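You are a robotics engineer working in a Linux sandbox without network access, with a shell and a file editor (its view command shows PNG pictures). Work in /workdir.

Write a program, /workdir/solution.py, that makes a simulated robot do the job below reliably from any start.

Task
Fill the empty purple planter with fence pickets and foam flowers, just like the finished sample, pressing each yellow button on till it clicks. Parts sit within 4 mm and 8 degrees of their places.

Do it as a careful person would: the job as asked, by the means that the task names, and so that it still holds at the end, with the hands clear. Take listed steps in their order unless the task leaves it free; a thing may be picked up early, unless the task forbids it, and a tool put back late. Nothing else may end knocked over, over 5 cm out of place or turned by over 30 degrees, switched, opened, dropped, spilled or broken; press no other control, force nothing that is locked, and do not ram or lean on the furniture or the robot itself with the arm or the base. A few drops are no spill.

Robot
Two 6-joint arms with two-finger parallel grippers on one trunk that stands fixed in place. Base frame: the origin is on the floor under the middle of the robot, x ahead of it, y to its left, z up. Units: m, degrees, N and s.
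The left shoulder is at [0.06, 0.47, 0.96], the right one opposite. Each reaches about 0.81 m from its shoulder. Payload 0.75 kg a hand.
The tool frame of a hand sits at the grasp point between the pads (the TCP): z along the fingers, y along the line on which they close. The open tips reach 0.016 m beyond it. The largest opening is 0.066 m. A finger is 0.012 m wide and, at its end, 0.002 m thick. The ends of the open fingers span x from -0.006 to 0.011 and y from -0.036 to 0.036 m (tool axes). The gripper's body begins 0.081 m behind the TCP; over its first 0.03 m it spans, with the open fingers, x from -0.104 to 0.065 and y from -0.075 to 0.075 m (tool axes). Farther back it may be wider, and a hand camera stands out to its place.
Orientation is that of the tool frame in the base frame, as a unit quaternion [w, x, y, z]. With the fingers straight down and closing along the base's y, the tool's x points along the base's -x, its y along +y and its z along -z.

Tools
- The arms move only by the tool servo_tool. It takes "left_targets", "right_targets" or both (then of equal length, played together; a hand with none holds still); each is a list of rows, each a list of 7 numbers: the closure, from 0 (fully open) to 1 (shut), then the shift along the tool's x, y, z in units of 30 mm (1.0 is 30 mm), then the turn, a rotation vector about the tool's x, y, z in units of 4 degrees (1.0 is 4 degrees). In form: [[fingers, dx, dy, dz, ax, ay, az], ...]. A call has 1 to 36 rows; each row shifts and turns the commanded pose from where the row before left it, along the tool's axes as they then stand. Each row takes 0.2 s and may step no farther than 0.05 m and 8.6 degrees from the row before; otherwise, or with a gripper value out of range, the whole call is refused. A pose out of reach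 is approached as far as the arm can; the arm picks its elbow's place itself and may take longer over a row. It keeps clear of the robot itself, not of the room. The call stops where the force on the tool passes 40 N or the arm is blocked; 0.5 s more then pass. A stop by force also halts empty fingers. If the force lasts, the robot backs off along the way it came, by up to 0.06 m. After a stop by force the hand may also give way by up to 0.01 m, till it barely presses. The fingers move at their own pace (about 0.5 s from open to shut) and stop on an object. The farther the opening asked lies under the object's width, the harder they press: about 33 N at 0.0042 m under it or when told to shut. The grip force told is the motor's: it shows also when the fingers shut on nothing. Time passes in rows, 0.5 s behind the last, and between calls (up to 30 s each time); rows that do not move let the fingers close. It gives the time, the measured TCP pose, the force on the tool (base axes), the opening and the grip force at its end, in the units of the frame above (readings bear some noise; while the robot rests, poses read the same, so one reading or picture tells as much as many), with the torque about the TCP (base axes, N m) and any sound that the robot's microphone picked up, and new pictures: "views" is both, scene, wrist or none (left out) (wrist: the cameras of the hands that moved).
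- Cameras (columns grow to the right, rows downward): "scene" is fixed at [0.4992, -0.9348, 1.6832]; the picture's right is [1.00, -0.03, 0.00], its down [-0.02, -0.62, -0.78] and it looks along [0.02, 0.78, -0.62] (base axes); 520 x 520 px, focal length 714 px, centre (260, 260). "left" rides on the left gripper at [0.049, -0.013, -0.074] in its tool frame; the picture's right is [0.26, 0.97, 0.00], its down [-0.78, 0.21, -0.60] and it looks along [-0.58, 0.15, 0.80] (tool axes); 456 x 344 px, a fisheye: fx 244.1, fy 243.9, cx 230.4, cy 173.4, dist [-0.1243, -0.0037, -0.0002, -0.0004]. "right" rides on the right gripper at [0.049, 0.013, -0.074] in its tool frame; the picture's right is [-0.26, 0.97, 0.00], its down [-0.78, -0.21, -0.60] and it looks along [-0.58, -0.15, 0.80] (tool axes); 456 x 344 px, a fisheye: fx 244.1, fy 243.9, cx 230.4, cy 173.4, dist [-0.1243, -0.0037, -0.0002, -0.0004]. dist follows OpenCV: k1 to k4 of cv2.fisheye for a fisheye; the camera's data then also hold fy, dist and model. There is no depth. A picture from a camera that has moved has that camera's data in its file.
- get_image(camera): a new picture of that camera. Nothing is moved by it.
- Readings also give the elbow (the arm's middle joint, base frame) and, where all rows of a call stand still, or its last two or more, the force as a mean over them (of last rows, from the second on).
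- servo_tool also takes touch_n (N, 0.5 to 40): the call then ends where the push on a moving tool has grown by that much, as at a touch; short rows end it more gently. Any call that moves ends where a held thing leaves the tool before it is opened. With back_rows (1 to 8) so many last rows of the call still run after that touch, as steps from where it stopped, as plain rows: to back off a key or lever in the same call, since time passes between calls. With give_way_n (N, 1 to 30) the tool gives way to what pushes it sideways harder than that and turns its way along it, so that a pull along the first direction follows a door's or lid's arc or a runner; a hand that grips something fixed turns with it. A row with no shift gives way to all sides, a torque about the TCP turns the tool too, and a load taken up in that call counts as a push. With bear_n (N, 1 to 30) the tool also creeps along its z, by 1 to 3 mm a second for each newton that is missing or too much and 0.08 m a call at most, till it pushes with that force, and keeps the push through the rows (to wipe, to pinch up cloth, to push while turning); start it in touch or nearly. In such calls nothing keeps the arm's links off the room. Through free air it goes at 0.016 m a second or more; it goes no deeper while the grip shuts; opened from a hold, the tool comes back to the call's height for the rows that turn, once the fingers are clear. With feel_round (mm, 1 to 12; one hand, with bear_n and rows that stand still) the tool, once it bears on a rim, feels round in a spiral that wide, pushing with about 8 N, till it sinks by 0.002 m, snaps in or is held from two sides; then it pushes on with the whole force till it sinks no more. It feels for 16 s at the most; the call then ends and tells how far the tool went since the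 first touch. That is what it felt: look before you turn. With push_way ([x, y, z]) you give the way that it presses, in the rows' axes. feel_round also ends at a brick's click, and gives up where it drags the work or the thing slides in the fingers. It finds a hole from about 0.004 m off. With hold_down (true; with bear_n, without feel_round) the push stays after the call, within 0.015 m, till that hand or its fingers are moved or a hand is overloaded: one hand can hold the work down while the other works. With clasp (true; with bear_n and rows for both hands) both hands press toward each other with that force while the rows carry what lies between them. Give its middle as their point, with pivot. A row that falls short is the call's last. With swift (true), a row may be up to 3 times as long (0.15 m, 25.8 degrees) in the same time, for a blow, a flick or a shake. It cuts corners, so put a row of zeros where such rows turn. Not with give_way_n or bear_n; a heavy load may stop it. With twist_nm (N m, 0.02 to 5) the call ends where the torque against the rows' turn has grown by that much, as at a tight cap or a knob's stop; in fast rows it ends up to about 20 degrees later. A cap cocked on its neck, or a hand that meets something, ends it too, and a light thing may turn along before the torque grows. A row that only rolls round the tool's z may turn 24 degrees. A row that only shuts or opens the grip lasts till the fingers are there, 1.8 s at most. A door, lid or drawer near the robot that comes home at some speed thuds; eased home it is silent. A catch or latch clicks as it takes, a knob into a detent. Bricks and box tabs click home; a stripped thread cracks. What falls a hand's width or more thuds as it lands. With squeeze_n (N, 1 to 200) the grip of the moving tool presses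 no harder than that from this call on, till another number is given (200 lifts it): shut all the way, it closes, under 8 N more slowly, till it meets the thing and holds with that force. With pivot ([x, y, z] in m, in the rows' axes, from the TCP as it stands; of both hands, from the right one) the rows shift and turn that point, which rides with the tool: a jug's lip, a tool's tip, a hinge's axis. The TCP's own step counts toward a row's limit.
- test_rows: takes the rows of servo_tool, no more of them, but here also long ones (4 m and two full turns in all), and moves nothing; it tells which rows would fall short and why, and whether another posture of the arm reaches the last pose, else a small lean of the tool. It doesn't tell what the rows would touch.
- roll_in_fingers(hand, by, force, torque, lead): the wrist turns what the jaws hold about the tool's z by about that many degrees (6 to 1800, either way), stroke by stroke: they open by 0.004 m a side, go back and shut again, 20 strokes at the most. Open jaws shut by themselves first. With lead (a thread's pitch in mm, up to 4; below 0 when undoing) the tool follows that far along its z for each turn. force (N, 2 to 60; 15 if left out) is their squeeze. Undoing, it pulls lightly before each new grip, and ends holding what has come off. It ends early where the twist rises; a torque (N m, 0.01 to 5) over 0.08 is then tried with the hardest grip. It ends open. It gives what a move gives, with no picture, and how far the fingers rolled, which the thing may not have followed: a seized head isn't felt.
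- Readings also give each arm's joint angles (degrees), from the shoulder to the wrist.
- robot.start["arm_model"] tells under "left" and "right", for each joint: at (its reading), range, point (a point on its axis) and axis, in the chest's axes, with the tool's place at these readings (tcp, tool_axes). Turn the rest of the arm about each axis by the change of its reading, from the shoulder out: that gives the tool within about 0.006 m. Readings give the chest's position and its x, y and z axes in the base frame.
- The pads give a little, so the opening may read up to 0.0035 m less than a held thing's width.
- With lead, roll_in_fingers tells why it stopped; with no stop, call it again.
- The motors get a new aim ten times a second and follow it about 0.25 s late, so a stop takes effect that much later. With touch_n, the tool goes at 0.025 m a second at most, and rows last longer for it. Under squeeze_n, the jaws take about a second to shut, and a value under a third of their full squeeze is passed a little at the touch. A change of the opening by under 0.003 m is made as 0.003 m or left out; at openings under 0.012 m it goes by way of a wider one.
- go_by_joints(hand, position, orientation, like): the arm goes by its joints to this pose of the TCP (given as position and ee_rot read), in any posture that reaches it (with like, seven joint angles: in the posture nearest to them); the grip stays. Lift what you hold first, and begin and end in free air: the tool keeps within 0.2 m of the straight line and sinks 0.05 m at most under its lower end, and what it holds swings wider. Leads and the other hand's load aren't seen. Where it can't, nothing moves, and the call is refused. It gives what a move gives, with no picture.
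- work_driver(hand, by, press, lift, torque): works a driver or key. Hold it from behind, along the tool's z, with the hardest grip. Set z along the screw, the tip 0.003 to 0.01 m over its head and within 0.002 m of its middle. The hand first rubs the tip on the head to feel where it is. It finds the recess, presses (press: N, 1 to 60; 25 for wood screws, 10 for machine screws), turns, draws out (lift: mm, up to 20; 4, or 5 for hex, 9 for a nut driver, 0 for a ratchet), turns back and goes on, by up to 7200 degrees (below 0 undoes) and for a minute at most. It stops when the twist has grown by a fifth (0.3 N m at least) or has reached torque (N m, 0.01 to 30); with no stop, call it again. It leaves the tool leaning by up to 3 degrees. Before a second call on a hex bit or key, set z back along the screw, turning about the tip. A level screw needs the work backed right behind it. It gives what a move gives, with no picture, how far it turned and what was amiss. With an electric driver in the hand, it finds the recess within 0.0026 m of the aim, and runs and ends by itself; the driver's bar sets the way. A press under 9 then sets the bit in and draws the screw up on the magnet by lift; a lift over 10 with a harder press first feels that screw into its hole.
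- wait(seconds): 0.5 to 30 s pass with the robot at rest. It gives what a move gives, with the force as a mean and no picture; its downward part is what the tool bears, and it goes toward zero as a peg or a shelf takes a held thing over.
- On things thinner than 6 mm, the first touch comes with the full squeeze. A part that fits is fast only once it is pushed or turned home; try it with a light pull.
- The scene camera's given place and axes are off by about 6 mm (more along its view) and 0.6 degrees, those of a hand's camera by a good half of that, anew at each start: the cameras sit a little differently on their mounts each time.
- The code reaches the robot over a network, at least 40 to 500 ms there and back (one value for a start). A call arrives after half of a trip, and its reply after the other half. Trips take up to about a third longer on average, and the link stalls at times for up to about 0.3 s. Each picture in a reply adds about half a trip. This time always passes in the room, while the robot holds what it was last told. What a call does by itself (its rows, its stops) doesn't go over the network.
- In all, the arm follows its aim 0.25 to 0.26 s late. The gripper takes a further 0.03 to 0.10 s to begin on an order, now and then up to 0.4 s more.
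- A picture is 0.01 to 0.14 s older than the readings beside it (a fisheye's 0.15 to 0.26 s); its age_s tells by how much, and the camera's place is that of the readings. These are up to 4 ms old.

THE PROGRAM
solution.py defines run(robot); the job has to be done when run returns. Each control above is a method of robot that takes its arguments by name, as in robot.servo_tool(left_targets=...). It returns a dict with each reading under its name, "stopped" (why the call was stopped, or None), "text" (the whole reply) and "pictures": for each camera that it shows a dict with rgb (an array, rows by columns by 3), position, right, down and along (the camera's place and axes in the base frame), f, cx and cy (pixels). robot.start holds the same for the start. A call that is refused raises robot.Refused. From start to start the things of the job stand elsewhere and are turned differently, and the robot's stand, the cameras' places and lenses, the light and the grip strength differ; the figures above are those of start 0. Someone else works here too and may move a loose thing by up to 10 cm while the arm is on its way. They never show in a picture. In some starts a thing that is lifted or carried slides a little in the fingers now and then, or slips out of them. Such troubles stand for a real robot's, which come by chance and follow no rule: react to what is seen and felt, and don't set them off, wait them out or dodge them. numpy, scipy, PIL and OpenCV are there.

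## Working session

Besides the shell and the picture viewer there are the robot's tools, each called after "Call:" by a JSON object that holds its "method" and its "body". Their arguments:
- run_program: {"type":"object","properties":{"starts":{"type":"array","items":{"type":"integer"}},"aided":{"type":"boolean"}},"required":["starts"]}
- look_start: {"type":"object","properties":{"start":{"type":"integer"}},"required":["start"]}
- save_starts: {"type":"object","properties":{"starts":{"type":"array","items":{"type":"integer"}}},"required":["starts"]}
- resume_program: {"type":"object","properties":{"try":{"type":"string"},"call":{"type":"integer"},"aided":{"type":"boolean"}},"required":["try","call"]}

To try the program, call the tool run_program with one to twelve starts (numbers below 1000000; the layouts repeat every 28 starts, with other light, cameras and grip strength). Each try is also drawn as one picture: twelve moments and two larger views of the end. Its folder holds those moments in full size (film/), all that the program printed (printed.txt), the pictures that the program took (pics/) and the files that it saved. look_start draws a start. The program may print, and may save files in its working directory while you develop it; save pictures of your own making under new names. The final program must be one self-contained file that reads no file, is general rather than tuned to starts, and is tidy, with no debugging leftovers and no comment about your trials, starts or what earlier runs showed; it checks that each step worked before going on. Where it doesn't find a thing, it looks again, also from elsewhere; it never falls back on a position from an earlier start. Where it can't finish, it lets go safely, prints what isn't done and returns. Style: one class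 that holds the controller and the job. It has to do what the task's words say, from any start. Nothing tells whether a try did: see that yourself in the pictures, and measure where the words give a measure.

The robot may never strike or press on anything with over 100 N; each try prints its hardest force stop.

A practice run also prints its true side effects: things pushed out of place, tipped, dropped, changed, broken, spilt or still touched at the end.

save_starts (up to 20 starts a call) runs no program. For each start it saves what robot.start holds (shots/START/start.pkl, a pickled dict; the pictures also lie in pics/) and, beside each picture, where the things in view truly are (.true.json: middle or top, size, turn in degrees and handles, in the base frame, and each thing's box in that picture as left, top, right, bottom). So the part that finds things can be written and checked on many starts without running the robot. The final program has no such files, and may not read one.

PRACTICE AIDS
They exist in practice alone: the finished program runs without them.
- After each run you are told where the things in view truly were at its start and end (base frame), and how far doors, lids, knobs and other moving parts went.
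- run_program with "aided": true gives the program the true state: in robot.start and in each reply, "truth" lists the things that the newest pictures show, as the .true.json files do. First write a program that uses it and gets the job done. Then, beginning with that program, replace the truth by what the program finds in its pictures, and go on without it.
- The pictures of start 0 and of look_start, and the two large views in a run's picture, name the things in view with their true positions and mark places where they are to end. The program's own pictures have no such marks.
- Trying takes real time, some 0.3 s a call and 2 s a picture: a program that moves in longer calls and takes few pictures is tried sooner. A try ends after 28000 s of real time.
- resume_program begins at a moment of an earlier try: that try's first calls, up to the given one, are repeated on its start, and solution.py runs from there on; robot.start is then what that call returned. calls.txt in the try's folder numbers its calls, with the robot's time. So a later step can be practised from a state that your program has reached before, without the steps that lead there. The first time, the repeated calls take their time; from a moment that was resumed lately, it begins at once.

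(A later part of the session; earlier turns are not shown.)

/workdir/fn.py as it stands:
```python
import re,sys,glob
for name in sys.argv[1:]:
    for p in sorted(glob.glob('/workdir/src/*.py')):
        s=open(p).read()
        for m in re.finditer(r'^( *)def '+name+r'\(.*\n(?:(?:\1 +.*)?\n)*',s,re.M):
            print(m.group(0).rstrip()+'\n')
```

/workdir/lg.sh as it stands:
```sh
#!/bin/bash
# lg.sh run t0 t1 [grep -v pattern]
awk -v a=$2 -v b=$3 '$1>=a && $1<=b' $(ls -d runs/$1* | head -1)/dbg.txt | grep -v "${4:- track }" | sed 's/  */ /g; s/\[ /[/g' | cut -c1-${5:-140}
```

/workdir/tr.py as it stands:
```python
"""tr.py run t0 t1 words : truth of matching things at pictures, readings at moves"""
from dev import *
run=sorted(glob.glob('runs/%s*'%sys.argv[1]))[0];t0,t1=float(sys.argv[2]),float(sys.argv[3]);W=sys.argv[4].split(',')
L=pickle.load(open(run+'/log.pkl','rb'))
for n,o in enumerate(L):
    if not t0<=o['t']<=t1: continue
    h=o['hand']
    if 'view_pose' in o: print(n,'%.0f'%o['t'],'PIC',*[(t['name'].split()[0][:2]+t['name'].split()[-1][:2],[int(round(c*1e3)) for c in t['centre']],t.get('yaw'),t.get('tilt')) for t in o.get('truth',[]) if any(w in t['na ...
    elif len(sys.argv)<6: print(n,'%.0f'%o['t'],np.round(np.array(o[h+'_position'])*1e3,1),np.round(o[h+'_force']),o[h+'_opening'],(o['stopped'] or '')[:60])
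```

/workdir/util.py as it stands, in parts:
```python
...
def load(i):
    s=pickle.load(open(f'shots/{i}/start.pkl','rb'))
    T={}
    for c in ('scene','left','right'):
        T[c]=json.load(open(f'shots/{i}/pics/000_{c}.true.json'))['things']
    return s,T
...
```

View /workdir/v/a.png

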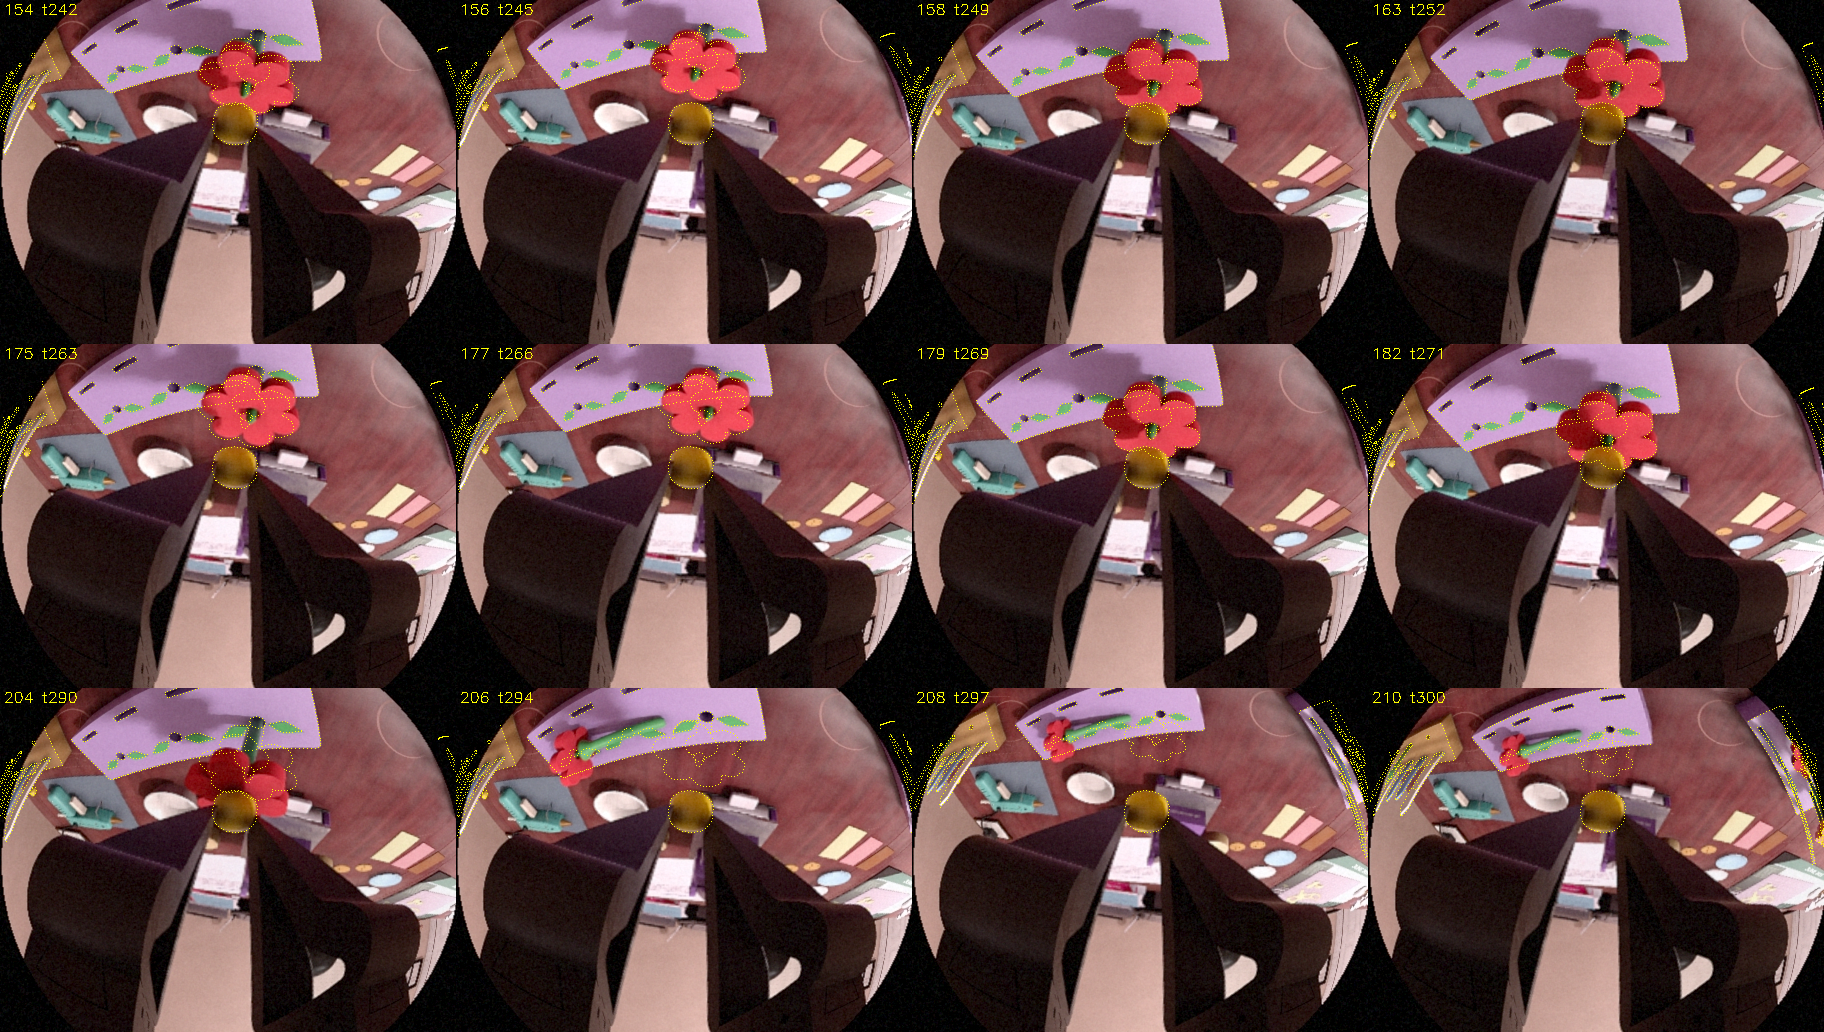

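```bash
cd /workdir; python3 tr.py 051_start325 268 335 "stem,blossom" | cut -c1-260 | sed -e "s/'//g" | head -60
```

```text
178 269 [470.3 137.4 878.1] [ 1. -3.  6.] 0.0145 
179 269 PIC (mest, [474, -169, 810], -89.0, 0) (fobl, [374, 94, 764], 88.0, 0) (tast, [476, -224, 823], -89.0, 0) (fobl, [342, 24, 764], 76.0, 0) (shst, [471, 133, 808], -39.0, 0) (fobl, [472, 133, 834], 52.0, 0)
180 270 [469.6 137.  869.8] [-3.  4.  4.] 0.0145 
181 271 [469.7 136.1 871.9] [-9.  9. -2.] 0.0145 
182 271 PIC (mest, [474, -169, 810], -89.0, 0) (fobl, [374, 94, 764], 88.0, 0) (tast, [476, -224, 823], -89.0, 0) (fobl, [342, 24, 764], 76.0, 0) (shst, [471, 133, 808], -39.0, 0) (fobl, [472, 133, 834], 52.0, 0)
183 272 [470.6 135.7 871.8] [ 5. -6.  3.] 0.0145 
184 273 [470.1 136.2 870.4] [ 6. -6.  3.] 0.0145 
185 274 [469.1 137.3 869.6] [-5.  6. -2.] 0.0145 
186 275 [469.  135.2 870.2] [ 2. -2.  3.] 0.0145 
187 276 [470.  137.  869.7] [-9.  8. -1.] 0.0145 
188 277 [469.  135.6 870.1] [-1.  2.  1.] 0.0145 
189 278 [470.3 137.  870. ] [-1.  0. -0.] 0.0145 
190 278 [469.9 136.6 870. ] [ 4. -1.  0.] 0.0145 
191 279 [467.3 138.2 867. ] [ 9. -9. -1.] 0.0145 
192 280 [468.5 136.4 865.2] [-7.  7.  4.] 0.0145 
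193 281 [470.2 136.9 863.8] [-9.  8.  4.] 0.0145 
194 282 [469.6 137.8 863.4] [-6.  7. -1.] 0.0145 
195 282 [471.4 135.9 864.2] [0. 1. 4.] 0.0145 
196 283 [471.9 136.5 862.9] [-10.   9.   5.] 0.0145 
197 284 [472.3 135.9 861.3] [ 5. -7.  9.] 0.0145 
198 285 [472.5 136.6 860.1] [ 10. -11.  11.] 0.0145 
199 286 [472.  136.8 860.1] [10. -9. 14.] 0.0145 
200 287 [471.5 136.6 860.1] [10. -9. 17.] 0.0145 
201 288 [471.  136.6 860. ] [ 9. -9. 19.] 0.0145 
202 288 [470.4 137.1 859.9] [  9. -10.  23.] 0.0145 
203 290 [469.6 135.1 878.4] [-2.  2. -9.] 0.0145 
204 290 PIC (mest, [474, -169, 810], -89.0, 0) (fobl, [374, 94, 764], 88.0, 0) (tast, [476, -224, 823], -89.0, 0) (fobl, [342, 24, 764], 76.0, 0) (shst, [473, 131, 822], -47.0, 3) (fobl, [475, 130, 848], 48.0, 3)
205 294 [470.7 136.8 888.9] [ 3. -4.  6.] 0.0145 
206 294 PIC (mest, [474, -169, 810], -89.0, 0) (fobl, [374, 94, 764], 88.0, 0) (tast, [476, -224, 823], -89.0, 0) (fobl, [342, 24, 764], 76.0, 0) (shst, [488, 74, 809], -38.0, 74) (fobl, [496, 47, 817], 16.0, 92)
207 297 [439.7 138.6 941. ] [ 13. -14.  -0.] 0.0145 
208 297 PIC (mest, [474, -169, 810], -89.0, 0) (fobl, [374, 94, 764], 88.0, 0) (tast, [476, -224, 823], -89.0, 0) (fobl, [342, 24, 764], 76.0, 0) (shst, [488, 74, 809], -38.0, 74) (fobl, [496, 47, 817], 16.0, 92)
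209 300 [421.7 142.1 939.7] [ 11. -13.  -1.] 0.0145 
210 300 PIC (mest, [474, -169, 810], -89.0, 0) (fobl, [374, 94, 764], 88.0, 0) (tast, [476, -224, 823], -89.0, 0) (fobl, [342, 24, 764], 76.0, 0) (shst, [488, 74, 809], -38.0, 74) (fobl, [496, 47, 817], 16.0, 92)
211 302 [401.  147.6 939.3] [ 10. -12.  -2.] 0.0145 
212 302 PIC (mest, [474, -169, 810], -89.0, 0) (fobl, [374, 94, 764], 88.0, 0) (tast, [476, -224, 823], -89.0, 0) (fobl, [342, 24, 764], 76.0, 0) (shst, [488, 74, 809], -38.0, 74) (fobl, [496, 47, 817], 16.0, 92)
213 304 [439.  141.5 958.8] [-11.  12.  -4.] 0.0145 
214 304 PIC (mest, [474, -169, 810], -89.0, 0) (fobl, [374, 94, 764], 88.0, 0) (tast, [476, -224, 823], -89.0, 0) (fobl, [342, 24, 764], 76.0, 0) (shst, [488, 74, 809], -38.0, 74) (fobl, [496, 47, 817], 16.0, 92)
215 307 [421.7 142.5 962.6] [ 11. -13.  -0.] 0.0145 
216 307 PIC (mest, [474, -169, 810], -89.0, 0) (fobl, [374, 94, 764], 88.0, 0) (tast, [476, -224, 823], -89.0, 0) (fobl, [342, 24, 764], 76.0, 0) (shst, [488, 74, 809], -38.0, 74) (fobl, [496, 47, 817], 16.0, 92)
217 310 [399.8 144.7 962.9] [  9. -13.   1.] 0.0145 
218 310 PIC (mest, [474, -169, 810], -89.0, 0) (fobl, [374, 94, 764], 88.0, 0) (tast, [476, -224, 823], -89.0, 0) (fobl, [342, 24, 764], 76.0, 0) (shst, [488, 74, 809], -38.0, 74) (fobl, [496, 47, 817], 16.0, 92)
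219 312 [439.  141.9 983.7] [-12.  13.  -4.] 0.0145 
220 312 PIC (mest, [474, -169, 810], -89.0, 0) (fobl, [374, 94, 764], 88.0, 0) (tast, [476, -224, 823], -89.0, 0) (fobl, [342, 24, 764], 76.0, 0) (shst, [488, 74, 809], -38.0, 74) (fobl, [496, 47, 817], 16.0, 92)
221 315 [419.  142.7 986.3] [ 11. -13.   2.] 0.0145 
222 315 PIC (mest, [474, -169, 810], -89.0, 0) (fobl, [374, 94, 764], 88.0, 0) (tast, [476, -224, 823], -89.0, 0) (fobl, [342, 24, 764], 76.0, 0) (shst, [488, 74, 809], -38.0, 74) (fobl, [496, 47, 817], 16.0, 92)
223 318 [401.1 146.4 987.2] [ 11. -13.  -0.] 0.0145 
224 318 PIC (mest, [474, -169, 810], -89.0, 0) (fobl, [374, 94, 764], 88.0, 0) (tast, [476, -224, 823], -89.0, 0) (fobl, [342, 24, 764], 76.0, 0) (shst, [488, 74, 809], -38.0, 74) (fobl, [496, 47, 817], 16.0, 92)
225 321 [453.6 152.9 995. ] [-20.  14.  -7.] 0.0143 
226 321 PIC (mest, [474, -169, 810], -89.0, 0) (fobl, [374, 94, 764], 88.0, 0) (tast, [476, -224, 823], -89.0, 0) (fobl, [342, 24, 764], 76.0, 0) (shst, [488, 74, 809], -38.0, 74) (fobl, [496, 47, 817], 16.0, 92)
227 324 [448.3 131.  994.9] [-20.  18.  -9.] 0.0143 
228 324 PIC (mest, [474, -169, 810], -89.0, 0) (fobl, [374, 94, 764], 88.0, 0) (tast, [476, -224, 823], -89.0, 0) (fobl, [342, 24, 764], 76.0, 0) (shst, [488, 74, 809], -38.0, 74) (fobl, [496, 47, 817], 16.0, 92)
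229 329 [470.8 162.  995.1] [ 16. -13.   3.] 0.0143 
230 329 PIC (mest, [474, -169, 810], -89.0, 0) (fobl, [374, 94, 764], 88.0, 0) (tast, [476, -224, 823], -89.0, 0) (fobl, [342, 24, 764], 76.0, 0) (shst, [488, 74, 809], -38.0, 74) (fobl, [496, 47, 817], 16.0, 92)
231 331 [448.7 112.2 977.4] [-10.   8.  -5.] 0.0 stopped in row 3 (left hand): the held thing left the tool; 
232 333 [448.2 113.  977.3] [-15.  12.  -8.] 0.066 
```

```bash
cd /workdir; cat > bt.py <<'EOF'
"""bt.py RUNS : each button attempt: true tilt, deepest depth, top force, snap"""
import sys,glob,pickle,re,numpy as np
rows=[]
for r in sys.argv[1:]:
  for run in sorted(glob.glob('runs/%s_*'%r)):
    try: L=pickle.load(open(run+'/log.pkl','rb'))
    except Exception: continue
    lines=open(run+'/dbg.txt').read().split('\n')
    held=False;cur=None
    def close():
        global cur
        if cur and cur['depth'] is not None: rows.append(cur)
        cur=None
    for l in lines:
        w=l.split()
        if len(w)<2 or not w[0].isdigit(): continue
        t=float(w[0])
        if w[1]=='locate':
            if 'held' in l:
                held='button held' in l
                if held: pic=int(w[2])
        if w[1]=='attempt' and held:
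            close();cur=dict(run=run[5:],t=t,k=int(w[2]),pic=pic,depth=None,f=0,snap=False,off=0)
            o=L[pic];h=o['camera'];p=np.array(o[h+'_position'])
            b=[x for x in o.get('truth',[]) if 'button' in x['name']]
            b=min(b,key=lambda x:np.linalg.norm(np.array(x['centre'])-p)) if b else None
            cur['tilt']=b['tilt'] if b else -1
        elif w[1]=='probe' and cur:
            n=[float(x) for x in re.findall(r'-?\d+\.?\d*',l)]
            cur['depth']=max(cur['depth'] if cur['depth'] is not None else -99,-n[3]);cur['f']=max(cur['f'],n[-1]);cur['off']=n[4]
        elif 'snap' in l and cur: cur['snap']=True
        elif w[1] in('PLAN','SETBACK'): close();held=False
    close()
S=[r for r in rows if r['snap']];F=[r for r in rows if not r['snap'] and r['depth']>3.5]
print(len(rows),'attempts',len(S),'snaps',len(F),'deep without snap')
print('snap tilt',np.bincount([max(r['tilt'],0) for r in S]));print('snap depth pct',np.percentile([r['depth'] for r in S],[0,10,50,90,100]),'force',np.percentile([r['f'] for r in S],[0,10,50,90,100]))
for r in F: print(r['run'],r['t'],'k',r['k'],'tilt',r['tilt'],'depth',r['depth'],'f',r['f'],'off',r['off'])
EOF
python3 bt.py 040 041 042 046 048 049 050 051
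```

```text
223 attempts 194 snaps 4 deep without snap
snap tilt [ 80 101  12   1]
snap depth pct [4.21  5.693 6.7   7.877 9.27 ] force [ 3.4   5.73  8.15 11.   15.8 ]
040_start260 986.0 k 1 tilt 1 depth 9.52 f 21.3 off 2.14
040_start261 1104.0 k 0 tilt 3 depth 3.62 f 13.0 off 1.74
051_start325 224.0 k 0 tilt 6 depth 7.87 f 20.6 off 3.3
051_start325 271.0 k 2 tilt 6 depth 7.69 f 23.1 off 2.33
```

```bash
cd /workdir; python3 tr.py 051_start325 190 226 "button" | cut -c1-200| sed -e "s/'//g"; ./lg.sh 040_start260 960 1040 | grep -v locate | cut -c1-150 | tail -42; python3 fn.py grasps_of read_attitude relax grip
```

```text
106 193 [283.5 -81.  939. ] [  7. -18.   0.] 0.0297 
107 193 PIC (flbu, [613, -255, 766], 127.0, 0) (flbu, [320, -154, 766], -21.0, 0) (flbu, [328, -233, 766], 31.0, 0)
108 197 [ 323.4 -149.2  805.9] [ 2. -4.  5.] 0.0297 
109 197 PIC (flbu, [613, -255, 766], 127.0, 0) (flbu, [320, -154, 766], -21.0, 0) (flbu, [328, -233, 766], 31.0, 0)
110 198 [ 320.1 -147.5  803.1] [ 12. -28.  -8.] 0.0297 
111 199 [ 319.7 -148.6  806.1] [-3.  8. -6.] 0.0297 
112 201 [ 320.3 -148.5  787.9] [ 2. -3.  4.] 0.0297 
113 201 PIC (flbu, [613, -255, 766], 127.0, 0) (flbu, [320, -154, 766], -21.0, 0) (flbu, [328, -233, 766], 31.0, 0)
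114 202 [ 320.3 -148.5  784.1] [ 3. -7.  5.] 0.0297 
115 202 [ 319.7 -147.   780.2] [-10.  26.   4.] 0.0297 
116 203 [ 317.1 -149.8  783.9] [-9. 28.  4.] 0.0297 
117 204 [ 320.6 -148.7  784.9] [-10.  25.   2.] 0.0297 
118 205 [ 318.7 -147.8  783. ] [  6. -14.   1.] 0.0297 
119 206 [ 320.3 -147.8  782.8] [-5. 10.  3.] 0.0297 
120 207 [ 318.8 -148.8  781.2] [-6. 17.  4.] 0.0297 
121 208 [ 320.4 -149.5  785.2] [-10.  24.   3.] 0.0297 
122 209 [ 321.1 -149.6  786.7] [-7. 19.  2.] 0.0145 
123 211 [ 321.6 -149.7  811.1] [ 4. -8. -8.] 0.0145 
124 211 PIC (flbu, [613, -255, 766], 127.0, 0) (flbu, [322, -156, 791], -28.0, 6) (flbu, [328, -233, 766], 31.0, 0)
125 216 [440.3 137.  940.9] [ 12. -14.   0.] 0.0145 
126 216 PIC (flbu, [613, -255, 766], 127.0, 0) (flbu, [444, 133, 923], 23.0, 7) (flbu, [328, -233, 766], 31.0, 0)
127 218 [469.7 134.5 888.1] [ 2. -3.  5.] 0.0145 
128 218 PIC (flbu, [613, -255, 766], 127.0, 0) (flbu, [473, 131, 870], 24.0, 6) (flbu, [328, -233, 766], 31.0, 0)
129 222 [467.7 138.2 878.2] [ 3. -3.  6.] 0.0145 
130 222 PIC (flbu, [613, -255, 766], 127.0, 0) (flbu, [472, 134, 860], 24.0, 6) (flbu, [328, -233, 766], 31.0, 0)
131 223 [470.3 136.4 869. ] [-11.  12.   1.] 0.0145 
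132 224 [471.6 135.5 873.5] [-8.  8. -2.] 0.0145 
133 224 PIC (flbu, [613, -255, 766], 127.0, 0) (flbu, [475, 132, 855], 24.0, 6) (flbu, [328, -233, 766], 31.0, 0)
134 225 [472.  136.1 873.3] [  8. -10.   1.] 0.0145 
135 226 [471.3 136.5 872.3] [10. -9. -2.] 0.0145 
961 pin 0.52 23 [0.12 -0.54 -0.01] [-0.13 0.12 -0.9 ]
967 attempt 0 0.83
968 probe [0.04 -0.86 4.16] off 0.41 step 0.0 force 0.0 [-5.3 10.4 2.9]
969 probe [-0.25 -1.21 4.1 ] off 0.83 step 0.0 force 0.0 [-10.7 15.9 0.2]
970 probe [-0.03 -1.26 4.13] off 0.72 step 0.0 force 0.0 [-6.7 9. 1.6]
970 probe [1. -0.5 4.14] off 0.62 step 0.0 force 0.0 [-3.5 4.1 1.5]
971 probe [0.88 -0.27 3.93] off 0.62 step 0.0 force 0.0 [6.5 -10.4 2.6]
972 probe [0.53 -0.45 3.74] off 0.24 step 0.0 force 0.0 [4. -4.2 1.7]
973 probe [0.6 -0.75 3.45] off 0.30 step 2.0 force 1.6 [5.8 -9. 4.4]
974 probe [0.71 -0.27 1.15] off 0.59 step 2.0 force 0.0 [6.5 -11.3 4.7]
975 probe [0.13 -0.09 1.28] off 0.12 step 0.0 force 0.0 [-4.6 8.1 1.4]
976 probe [-0.01 -0.26 1.3 ] off 0.15 step 2.0 force 1.9 [-5. 7.4 4.1]
976 probe [0.04 -0.48 1.25] off 0.28 step 2.0 force 3.7 [-10. 17.8 4.3]
976 contact [0.04 -0.48 1.3 ]
982 pin 0.68 22 [0.79 -0.1 0.05] [0.12 0.67 -1.25]
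986 attempt 1 0.86
988 probe [0.93 -0.14 1.69] off 0.77 step 2.0 force 0.1 [1.9 -2. 6.8]
988 probe [-0.09 -0.33 1.74] off 0.27 step 0.0 force 0.1 [-5.3 10.5 2.7]
989 probe [-0.13 -0.25 1.8 ] off 0.32 step 2.0 force 2.0 [-7.5 10.9 6.2]
990 probe [0.46 -0.42 1.57] off 0.33 step 2.0 force 3.7 [-7.4 12.2 6.9]
991 probe [0.15 0.19 -0.38] off 0.23 step 2.0 force 0.0 [7. -11.4 6.1]
992 probe [0.68 -0.3 -1.47] off 0.99 step 2.0 force 0.8 [8.1 -12.9 8.1]
993 probe [1. 0.28 -3.18] off 1.35 step 2.0 force 0.3 [11.4 -15.2 9.7]
994 probe [1.12 0.02 -3.62] off 1.61 step 2.0 force 1.7 [11. -16.3 10.5]
994 probe [1.34 0.44 -4.35] off 1.82 step 3.8 force 4.5 [14.1 -18.4 11.6]
994 contact [1.34 0.44 -4.34]
995 probe [2.01 0.5 -4.73] off 2.52 step 2.0 force 1.5 [13.8 -18.1 12.7]
996 probe [0.81 0.44 -5.16] off 1.44 step 3.8 force 4.6 [14.2 -17.3 15. ]
997 probe [0.32 0.2 -5.64] off 1.23 step 3.8 force 7.7 [14.1 -16.9 15.3]
998 probe [0.23 0.31 -6.48] off 1.26 step 3.8 force 10.4 [13.5 -17. 16.4]
999 probe [1.07 0.03 -6.57] off 2.11 step 3.8 force 13.8 [11.6 -17.3 19.3]
1000 probe [1.2 0.09 -7.49] off 2.37 step 3.8 force 16.4 [11.9 -14.4 20.5]
1000 probe [1.01 1.18 -9.52] off 2.14 step 3.8 force 1.6 [14.2 -16.6 21.3]
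1002 SETBACK the button doesn't go on
1002 NOTE set free [328.91 -64.38 782.64] 35.0 4.0
1015 LOST button
def grasps_of(kind):
    """The ways to hold a part, with the hand at several tilts."""
    top, grasps = PARTS[kind][0], []
    for tilt in (0, 10, 18, 25, 31, 36, 42, 48, 56):
        sine, cosine = np.sin(tilt * DEG), np.cos(tilt * DEG)
        seen = 48 / max(sine - 0.06 * cosine, 0.1)  # held any higher, the foot is out of the picture
        if kind in PICKETS:
            grasps += [grasp(0, tilt, (PAD_X, 9), min(top - 22, seen), 4, 9.0),
                       grasp(90, tilt, (PAD_X, 9), min(top - 25, seen), 20, 0.0)]
        elif kind in STEMS:
            grasps.append(tip_grasp(0, tilt, top - PIN + 1.5, 4))
            height = min(top - PIN - (12 + 8 * cosine + 2.7 * sine) / max(sine - 0.34 * cosine, 0.1), seen)
            if height > 42:  # the shaft, with the collar behind the fingers
                grasps.append(grasp(0, tilt, (PAD_X, 9), height, 8, 0.5))
        elif tilt < 45:
            grasps.append(tip_grasp(90, tilt, 1.2, BLOSSOM_WIDTH) if kind in BLOSSOMS else tip_grasp(0, tilt, 1.3, 17))
    if kind in STICKS:  # for a stick that has fallen
        heading, width, height = (90, 20, 56) if kind in PICKETS else (0, 8, min(56, top - PIN - 33))
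        grasps += [grasp(heading, tilt, (1, 14.5), height, width, 3.0) if height > 35
                   else tip_grasp(0, tilt, top - PIN + 1.5, 4, 3.0) for tilt in (56, 64)]
        grasps += [grasp(heading, 90, (PAD_X, 15), share * top, width, 0.0) for share in (0.44, 0.25, 0.6)]
        grasps += [grasp(heading, tilt, (PAD_X, 16), share * top, width, 2.0)
                   for tilt in (108, 126) for share in (0.44, 0.25)]
    return grasps

    def read_attitude(self, part):
        """Finds from close by whether a button stands, or lies on its side or back. False if there is none."""
        poses, grasps, matches = button_poses(*apply(part.pose, 6 * UP)[:2]), grasps_of("button"), []
        part.pose = poses[0]
        costs = self.grasp_costs("button", part, grasps)
        hand = HANDS[np.argmin(costs.min((1, 2)))]
        costs = costs[HANDS.index(hand)]
        self.grip(hand, grasps[0].opening)
        while len(matches) < 3 and np.isfinite(costs.min()):
            option, turn = np.unravel_index(np.argmin(costs), costs.shape)
            self.travel(hand, shifted(poses[0] @ spins_of("button")[turn] @ grasps[option].pose, 30 * UP))
            view = self.picture(hand)
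            matches.append([button_match(view, pose, self.screens(view, part)) for pose in poses])
            costs[:, np.arange(turn - 3, turn + 4) % costs.shape[1]] = np.inf
        if not matches:
            return False
        scores = np.mean([[match.score for match in row] for row in matches], 0)
        best = np.argmax(scores)
        part.pose = shifted(poses[best], (matches[-1][best].pose - poses[best])[:3, 3] * (1, 1, 0))
        self.say("NOTE attitude", best, scores[[0, 1, best]])  #DBG
        others = [self.pose_of(other)[:3, 3] for other in self.parts
                  if other.kind == "button" and other is not part and other.pose is not None]
        return scores[best] > 0.55 and all(np.linalg.norm(other - part.pose[:3, 3]) > 13 for other in others)

    def relax(self, hand):
        """Takes the push off the tool without lifting it."""
        self.send(hand, [self.resting_command(hand)], still=1)
        self.arms[hand].sense = np.zeros(6)

    def grip(self, hand, opening, **options):
        self.arms[hand].closure = float(np.clip(1 - opening / FULL_OPENING, 0, 1))
        return self.send(hand, still=4, **options)
```

```bash
cd /workdir; ./lg.sh 051_start325 930 1030 | grep -E "stem|attempt|contact|PLAN|LOST|SETB" | cut -c1-170; grep -E "short stem" runs/051_start325/dbg.txt | tail -12 | cut -c1-170; python3 fn.py glide inch send settle resting_command
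```

```text
932 PLAN rbl+55:L0/42=13 tst+0:R56/8=24 mst-55:R36/4=13 pbl-55:L25/42=12 spi-67:R25/20=16 tpi-22:R31/20=15 spi+67:R56/20=25 obl+0:L18/42=11 
967 locate 553 short stem 0.00/20/0.0 0.07/15/0.0 [0. 0. 0. 0. 0. 0.]
970 locate 555 short stem 0.00/22/0.0 0.00/22/0.0 [0. 0. 0. 0. -0. -0.]
972 locate 557 short stem 0.06/17/0.0 0.00/18/0.0 [-0.01 -0.73 0.07 -3.2 0.06 -0.01]
974 locate 559 short stem 0.05/20/0.0 0.00/20/0.0 [-0.06 0.21 -0.02 0.92 0.28 -0. ]
976 locate 561 short stem 0.00/15/0.0 0.00/15/0.0 [0. 0. 0. 0. 0. 0.]
978 locate 563 short stem 0.06/17/0.0 0.07/14/0.0 [0.01 0.2 -0.02 0.88 -0.02 0.02]
980 locate 565 short stem 0.00/17/0.0 0.00/17/0.0 [0. 0. 0. 0. 0. 0.]
985 locate 567 short stem 0.00/0/0.0 0.00/0/0.0 [0. 0. 0. 0. 0. 0.]
988 locate 569 short stem 0.00/0/0.0 0.00/0/0.0 [0. 0. 0. 0. 0. 0.]
993 locate 571 short stem 0.00/0/0.0 0.00/0/0.0 [0. 0. 0. 0. 0. 0.]
1000 attempt 0 0.61
1004 contact [-0.07 0.09 -4.38]
1024 LOST red blossom
1024 SETBACK the red blossom is not where it should be
137   locate 70 short stem  *0.94/48/0.0 0.94/48/0.0 [ 0.06 -0.17  0.03 -0.27 -0.2   0.2 ]
167   locate 89 short stem  1.00/11/0.0 *1.00/13/0.0 [ 0.05 -0.   -0.02  0.02 -0.21 -0.01]
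967   locate 553 short stem  0.00/20/0.0 0.07/15/0.0 [0. 0. 0. 0. 0. 0.]
970   locate 555 short stem  0.00/22/0.0 0.00/22/0.0 [ 0.  0.  0.  0. -0. -0.]
972   locate 557 short stem  0.06/17/0.0 0.00/18/0.0 [-0.01 -0.73  0.07 -3.2   0.06 -0.01]
974   locate 559 short stem  0.05/20/0.0 0.00/20/0.0 [-0.06  0.21 -0.02  0.92  0.28 -0.  ]
976   locate 561 short stem  0.00/15/0.0 0.00/15/0.0 [0. 0. 0. 0. 0. 0.]
978   locate 563 short stem  0.06/17/0.0 0.07/14/0.0 [ 0.01  0.2  -0.02  0.88 -0.02  0.02]
980   locate 565 short stem  0.00/17/0.0 0.00/17/0.0 [0. 0. 0. 0. 0. 0.]
985   locate 567 short stem  0.00/0/0.0 0.00/0/0.0 [0. 0. 0. 0. 0. 0.]
988   locate 569 short stem  0.00/0/0.0 0.00/0/0.0 [0. 0. 0. 0. 0. 0.]
993   locate 571 short stem  0.00/0/0.0 0.00/0/0.0 [0. 0. 0. 0. 0. 0.]
    def glide(self, hand, goal, step=25.0, **options):
        return self.follow(hand, self.straight(hand, self.tool(hand), self.reachable(hand, goal), step), **options)

    def inch(self, hand, point, target, slack=1.0, **options):
        """One small shift of the command that is meant to bring a point of the tool to a target.

        A joint follows its command only once that leads it by more than its friction."""
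        arm, joints, here = self.arms[hand], self.true_joints(hand), apply(self.tool(hand), point)
        lead = self.lead(hand) - arm.middle
        ahead, behind = np.maximum(FRICTION_SAMPLES - lead, 0), np.minimum(-FRICTION_SAMPLES - lead, 0)
        aim, metric, best = joints_for(hand, arm.command), self.metric(hand, point, slack), target - here
        effects = metric @ arm_jacobian(hand, joints, here)[:3]
        for span in (14, 3.5, 0.9, 0.25):
            shifts = best + grid(5, 5, 5, step=1) * span / 5
            steps = joints_for(hand, shifted(arm.command, shifts)) - aim
            turns = steps[:, None] - np.clip(steps[:, None], behind, ahead)
            misses = metric @ (here - target) + turns.mean(1) @ effects.T
            doubts = turns.var(1) @ np.sum(effects ** 2, 0)
            costs = np.sum(misses ** 2, 1) + 0.6 * doubts + 0.001 * np.sum(shifts ** 2, 1)
            index = np.argmin(costs + 30 * np.maximum(21 - (aim + steps)[:, 2] / DEG, 0))  # the elbow stays bent
            best = shifts[index]
        arm.sense = np.clip((lead + steps[index]) / FRICTION_LAG, -1, 1)
        return self.send(hand, [shifted(arm.command, best)], **options)

    def send(self, hand, commands=(), still=0, **options):
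        """Plays commanded poses as rows, then rows at rest. Returns the reply."""
        arm, rows, before = self.arms[hand], [], self.arms[hand].joints
        for pose in commands:
            pose = tool_pose(hand, np.clip(joints_for(hand, pose), *JOINT_ENDS))
            step = twist_between(np.eye(4), invert(arm.command) @ pose)
            count = int(max(np.linalg.norm(step[:3]) / 48, np.linalg.norm(step[3:]) / (8.3 * DEG))) + 1
            for share in np.arange(count) / count:
                shift = spin(step[3:] * share).T @ step[:3] / count
                rows.append([arm.closure, *shift / 30, *step[3:] / count / (4 * DEG)])
            arm.command = pose
        rows = np.array(rows + [[arm.closure] + [0] * 6] * still, float).tolist()
        for first in range(0, len(rows), 36):
            reply = self.robot.servo_tool(**{hand + "_targets": rows[first:first + 36]}, views="none", **options)
            self.absorb_readings(reply)
            self.clicks += "snap" in reply["text"] or "click" in reply["text"]
            self.log.append(dict(reply, hand=hand, command=arm.command, sense=arm.sense.copy(), options=options, state=self.state.copy()))  #DBG
            notes = [line for line in reply["text"].split("\n") if not line.startswith(("left_", "right_", "chest", "t:", "stops so", "left joints", "right joints"))]  #DBG
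            if notes:  #DBG
                self.say("   >>", *notes)  #DBG
            if "commanded pose is now the measured" in reply["text"]:
                arm.command, arm.sense, arm.adrift = self.read_pose(reply, hand), np.zeros(6), False
            elif reply["stopped"] or "out of reach" in reply["text"]:  # where the command has ended isn't told
                arm.command, arm.sense, arm.adrift = self.resting_command(hand), np.zeros(6), True
                reply = dict(reply, stopped=reply["stopped"] or "out of reach")
            if reply["stopped"]:
                if arm.held and "left the tool" in reply["stopped"]:
                    raise self.lose(arm.held)
                break
        # A joint that has moved trails its command by its friction, which tells the middle of its dead band.
        lead, moves = self.lead(hand), arm.joints - before
        trust = 0.75 * np.clip(abs(moves) / (0.13 * DEG) - 0.5, 0, 1) * (not reply["stopped"])
        arm.middle = arm.middle + trust * (lead - np.sign(moves) * FRICTION_LAG - arm.middle)
        arm.middle = np.clip(arm.middle, lead - FRICTION_LAG, lead + FRICTION_LAG)
        return reply

    def settle(self, hand, point, target, tolerance, tries, slack=0.3):
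        """Inches on till a point of the tool is near its target or bears on something; returns how far off it is."""
        misses = []
        while True:
            off = apply(self.tool(hand), point) - target
            misses.append(np.linalg.norm(self.metric(hand, point, slack) @ off))
            if len(misses) > 1 and off[2] > 0 and self.arms[hand].force[2] > 18:
                self.say("NOTE bears", off, self.arms[hand].force)  #DBG
                self.relax(hand)
                return misses[-1]
            if misses[-1] < tolerance or misses[-1] > min(misses) + 7 or len(misses) > tries:
                return misses[-1]
            self.require(self.inch(hand, point, target, slack))

    def resting_command(self, hand):
        """The command under which the arm stays where it is and presses on nothing."""
        arm = self.arms[hand]
        return tool_pose(hand, arm.joints + gravity_lead(hand, arm.joints) + arm.bias)
```

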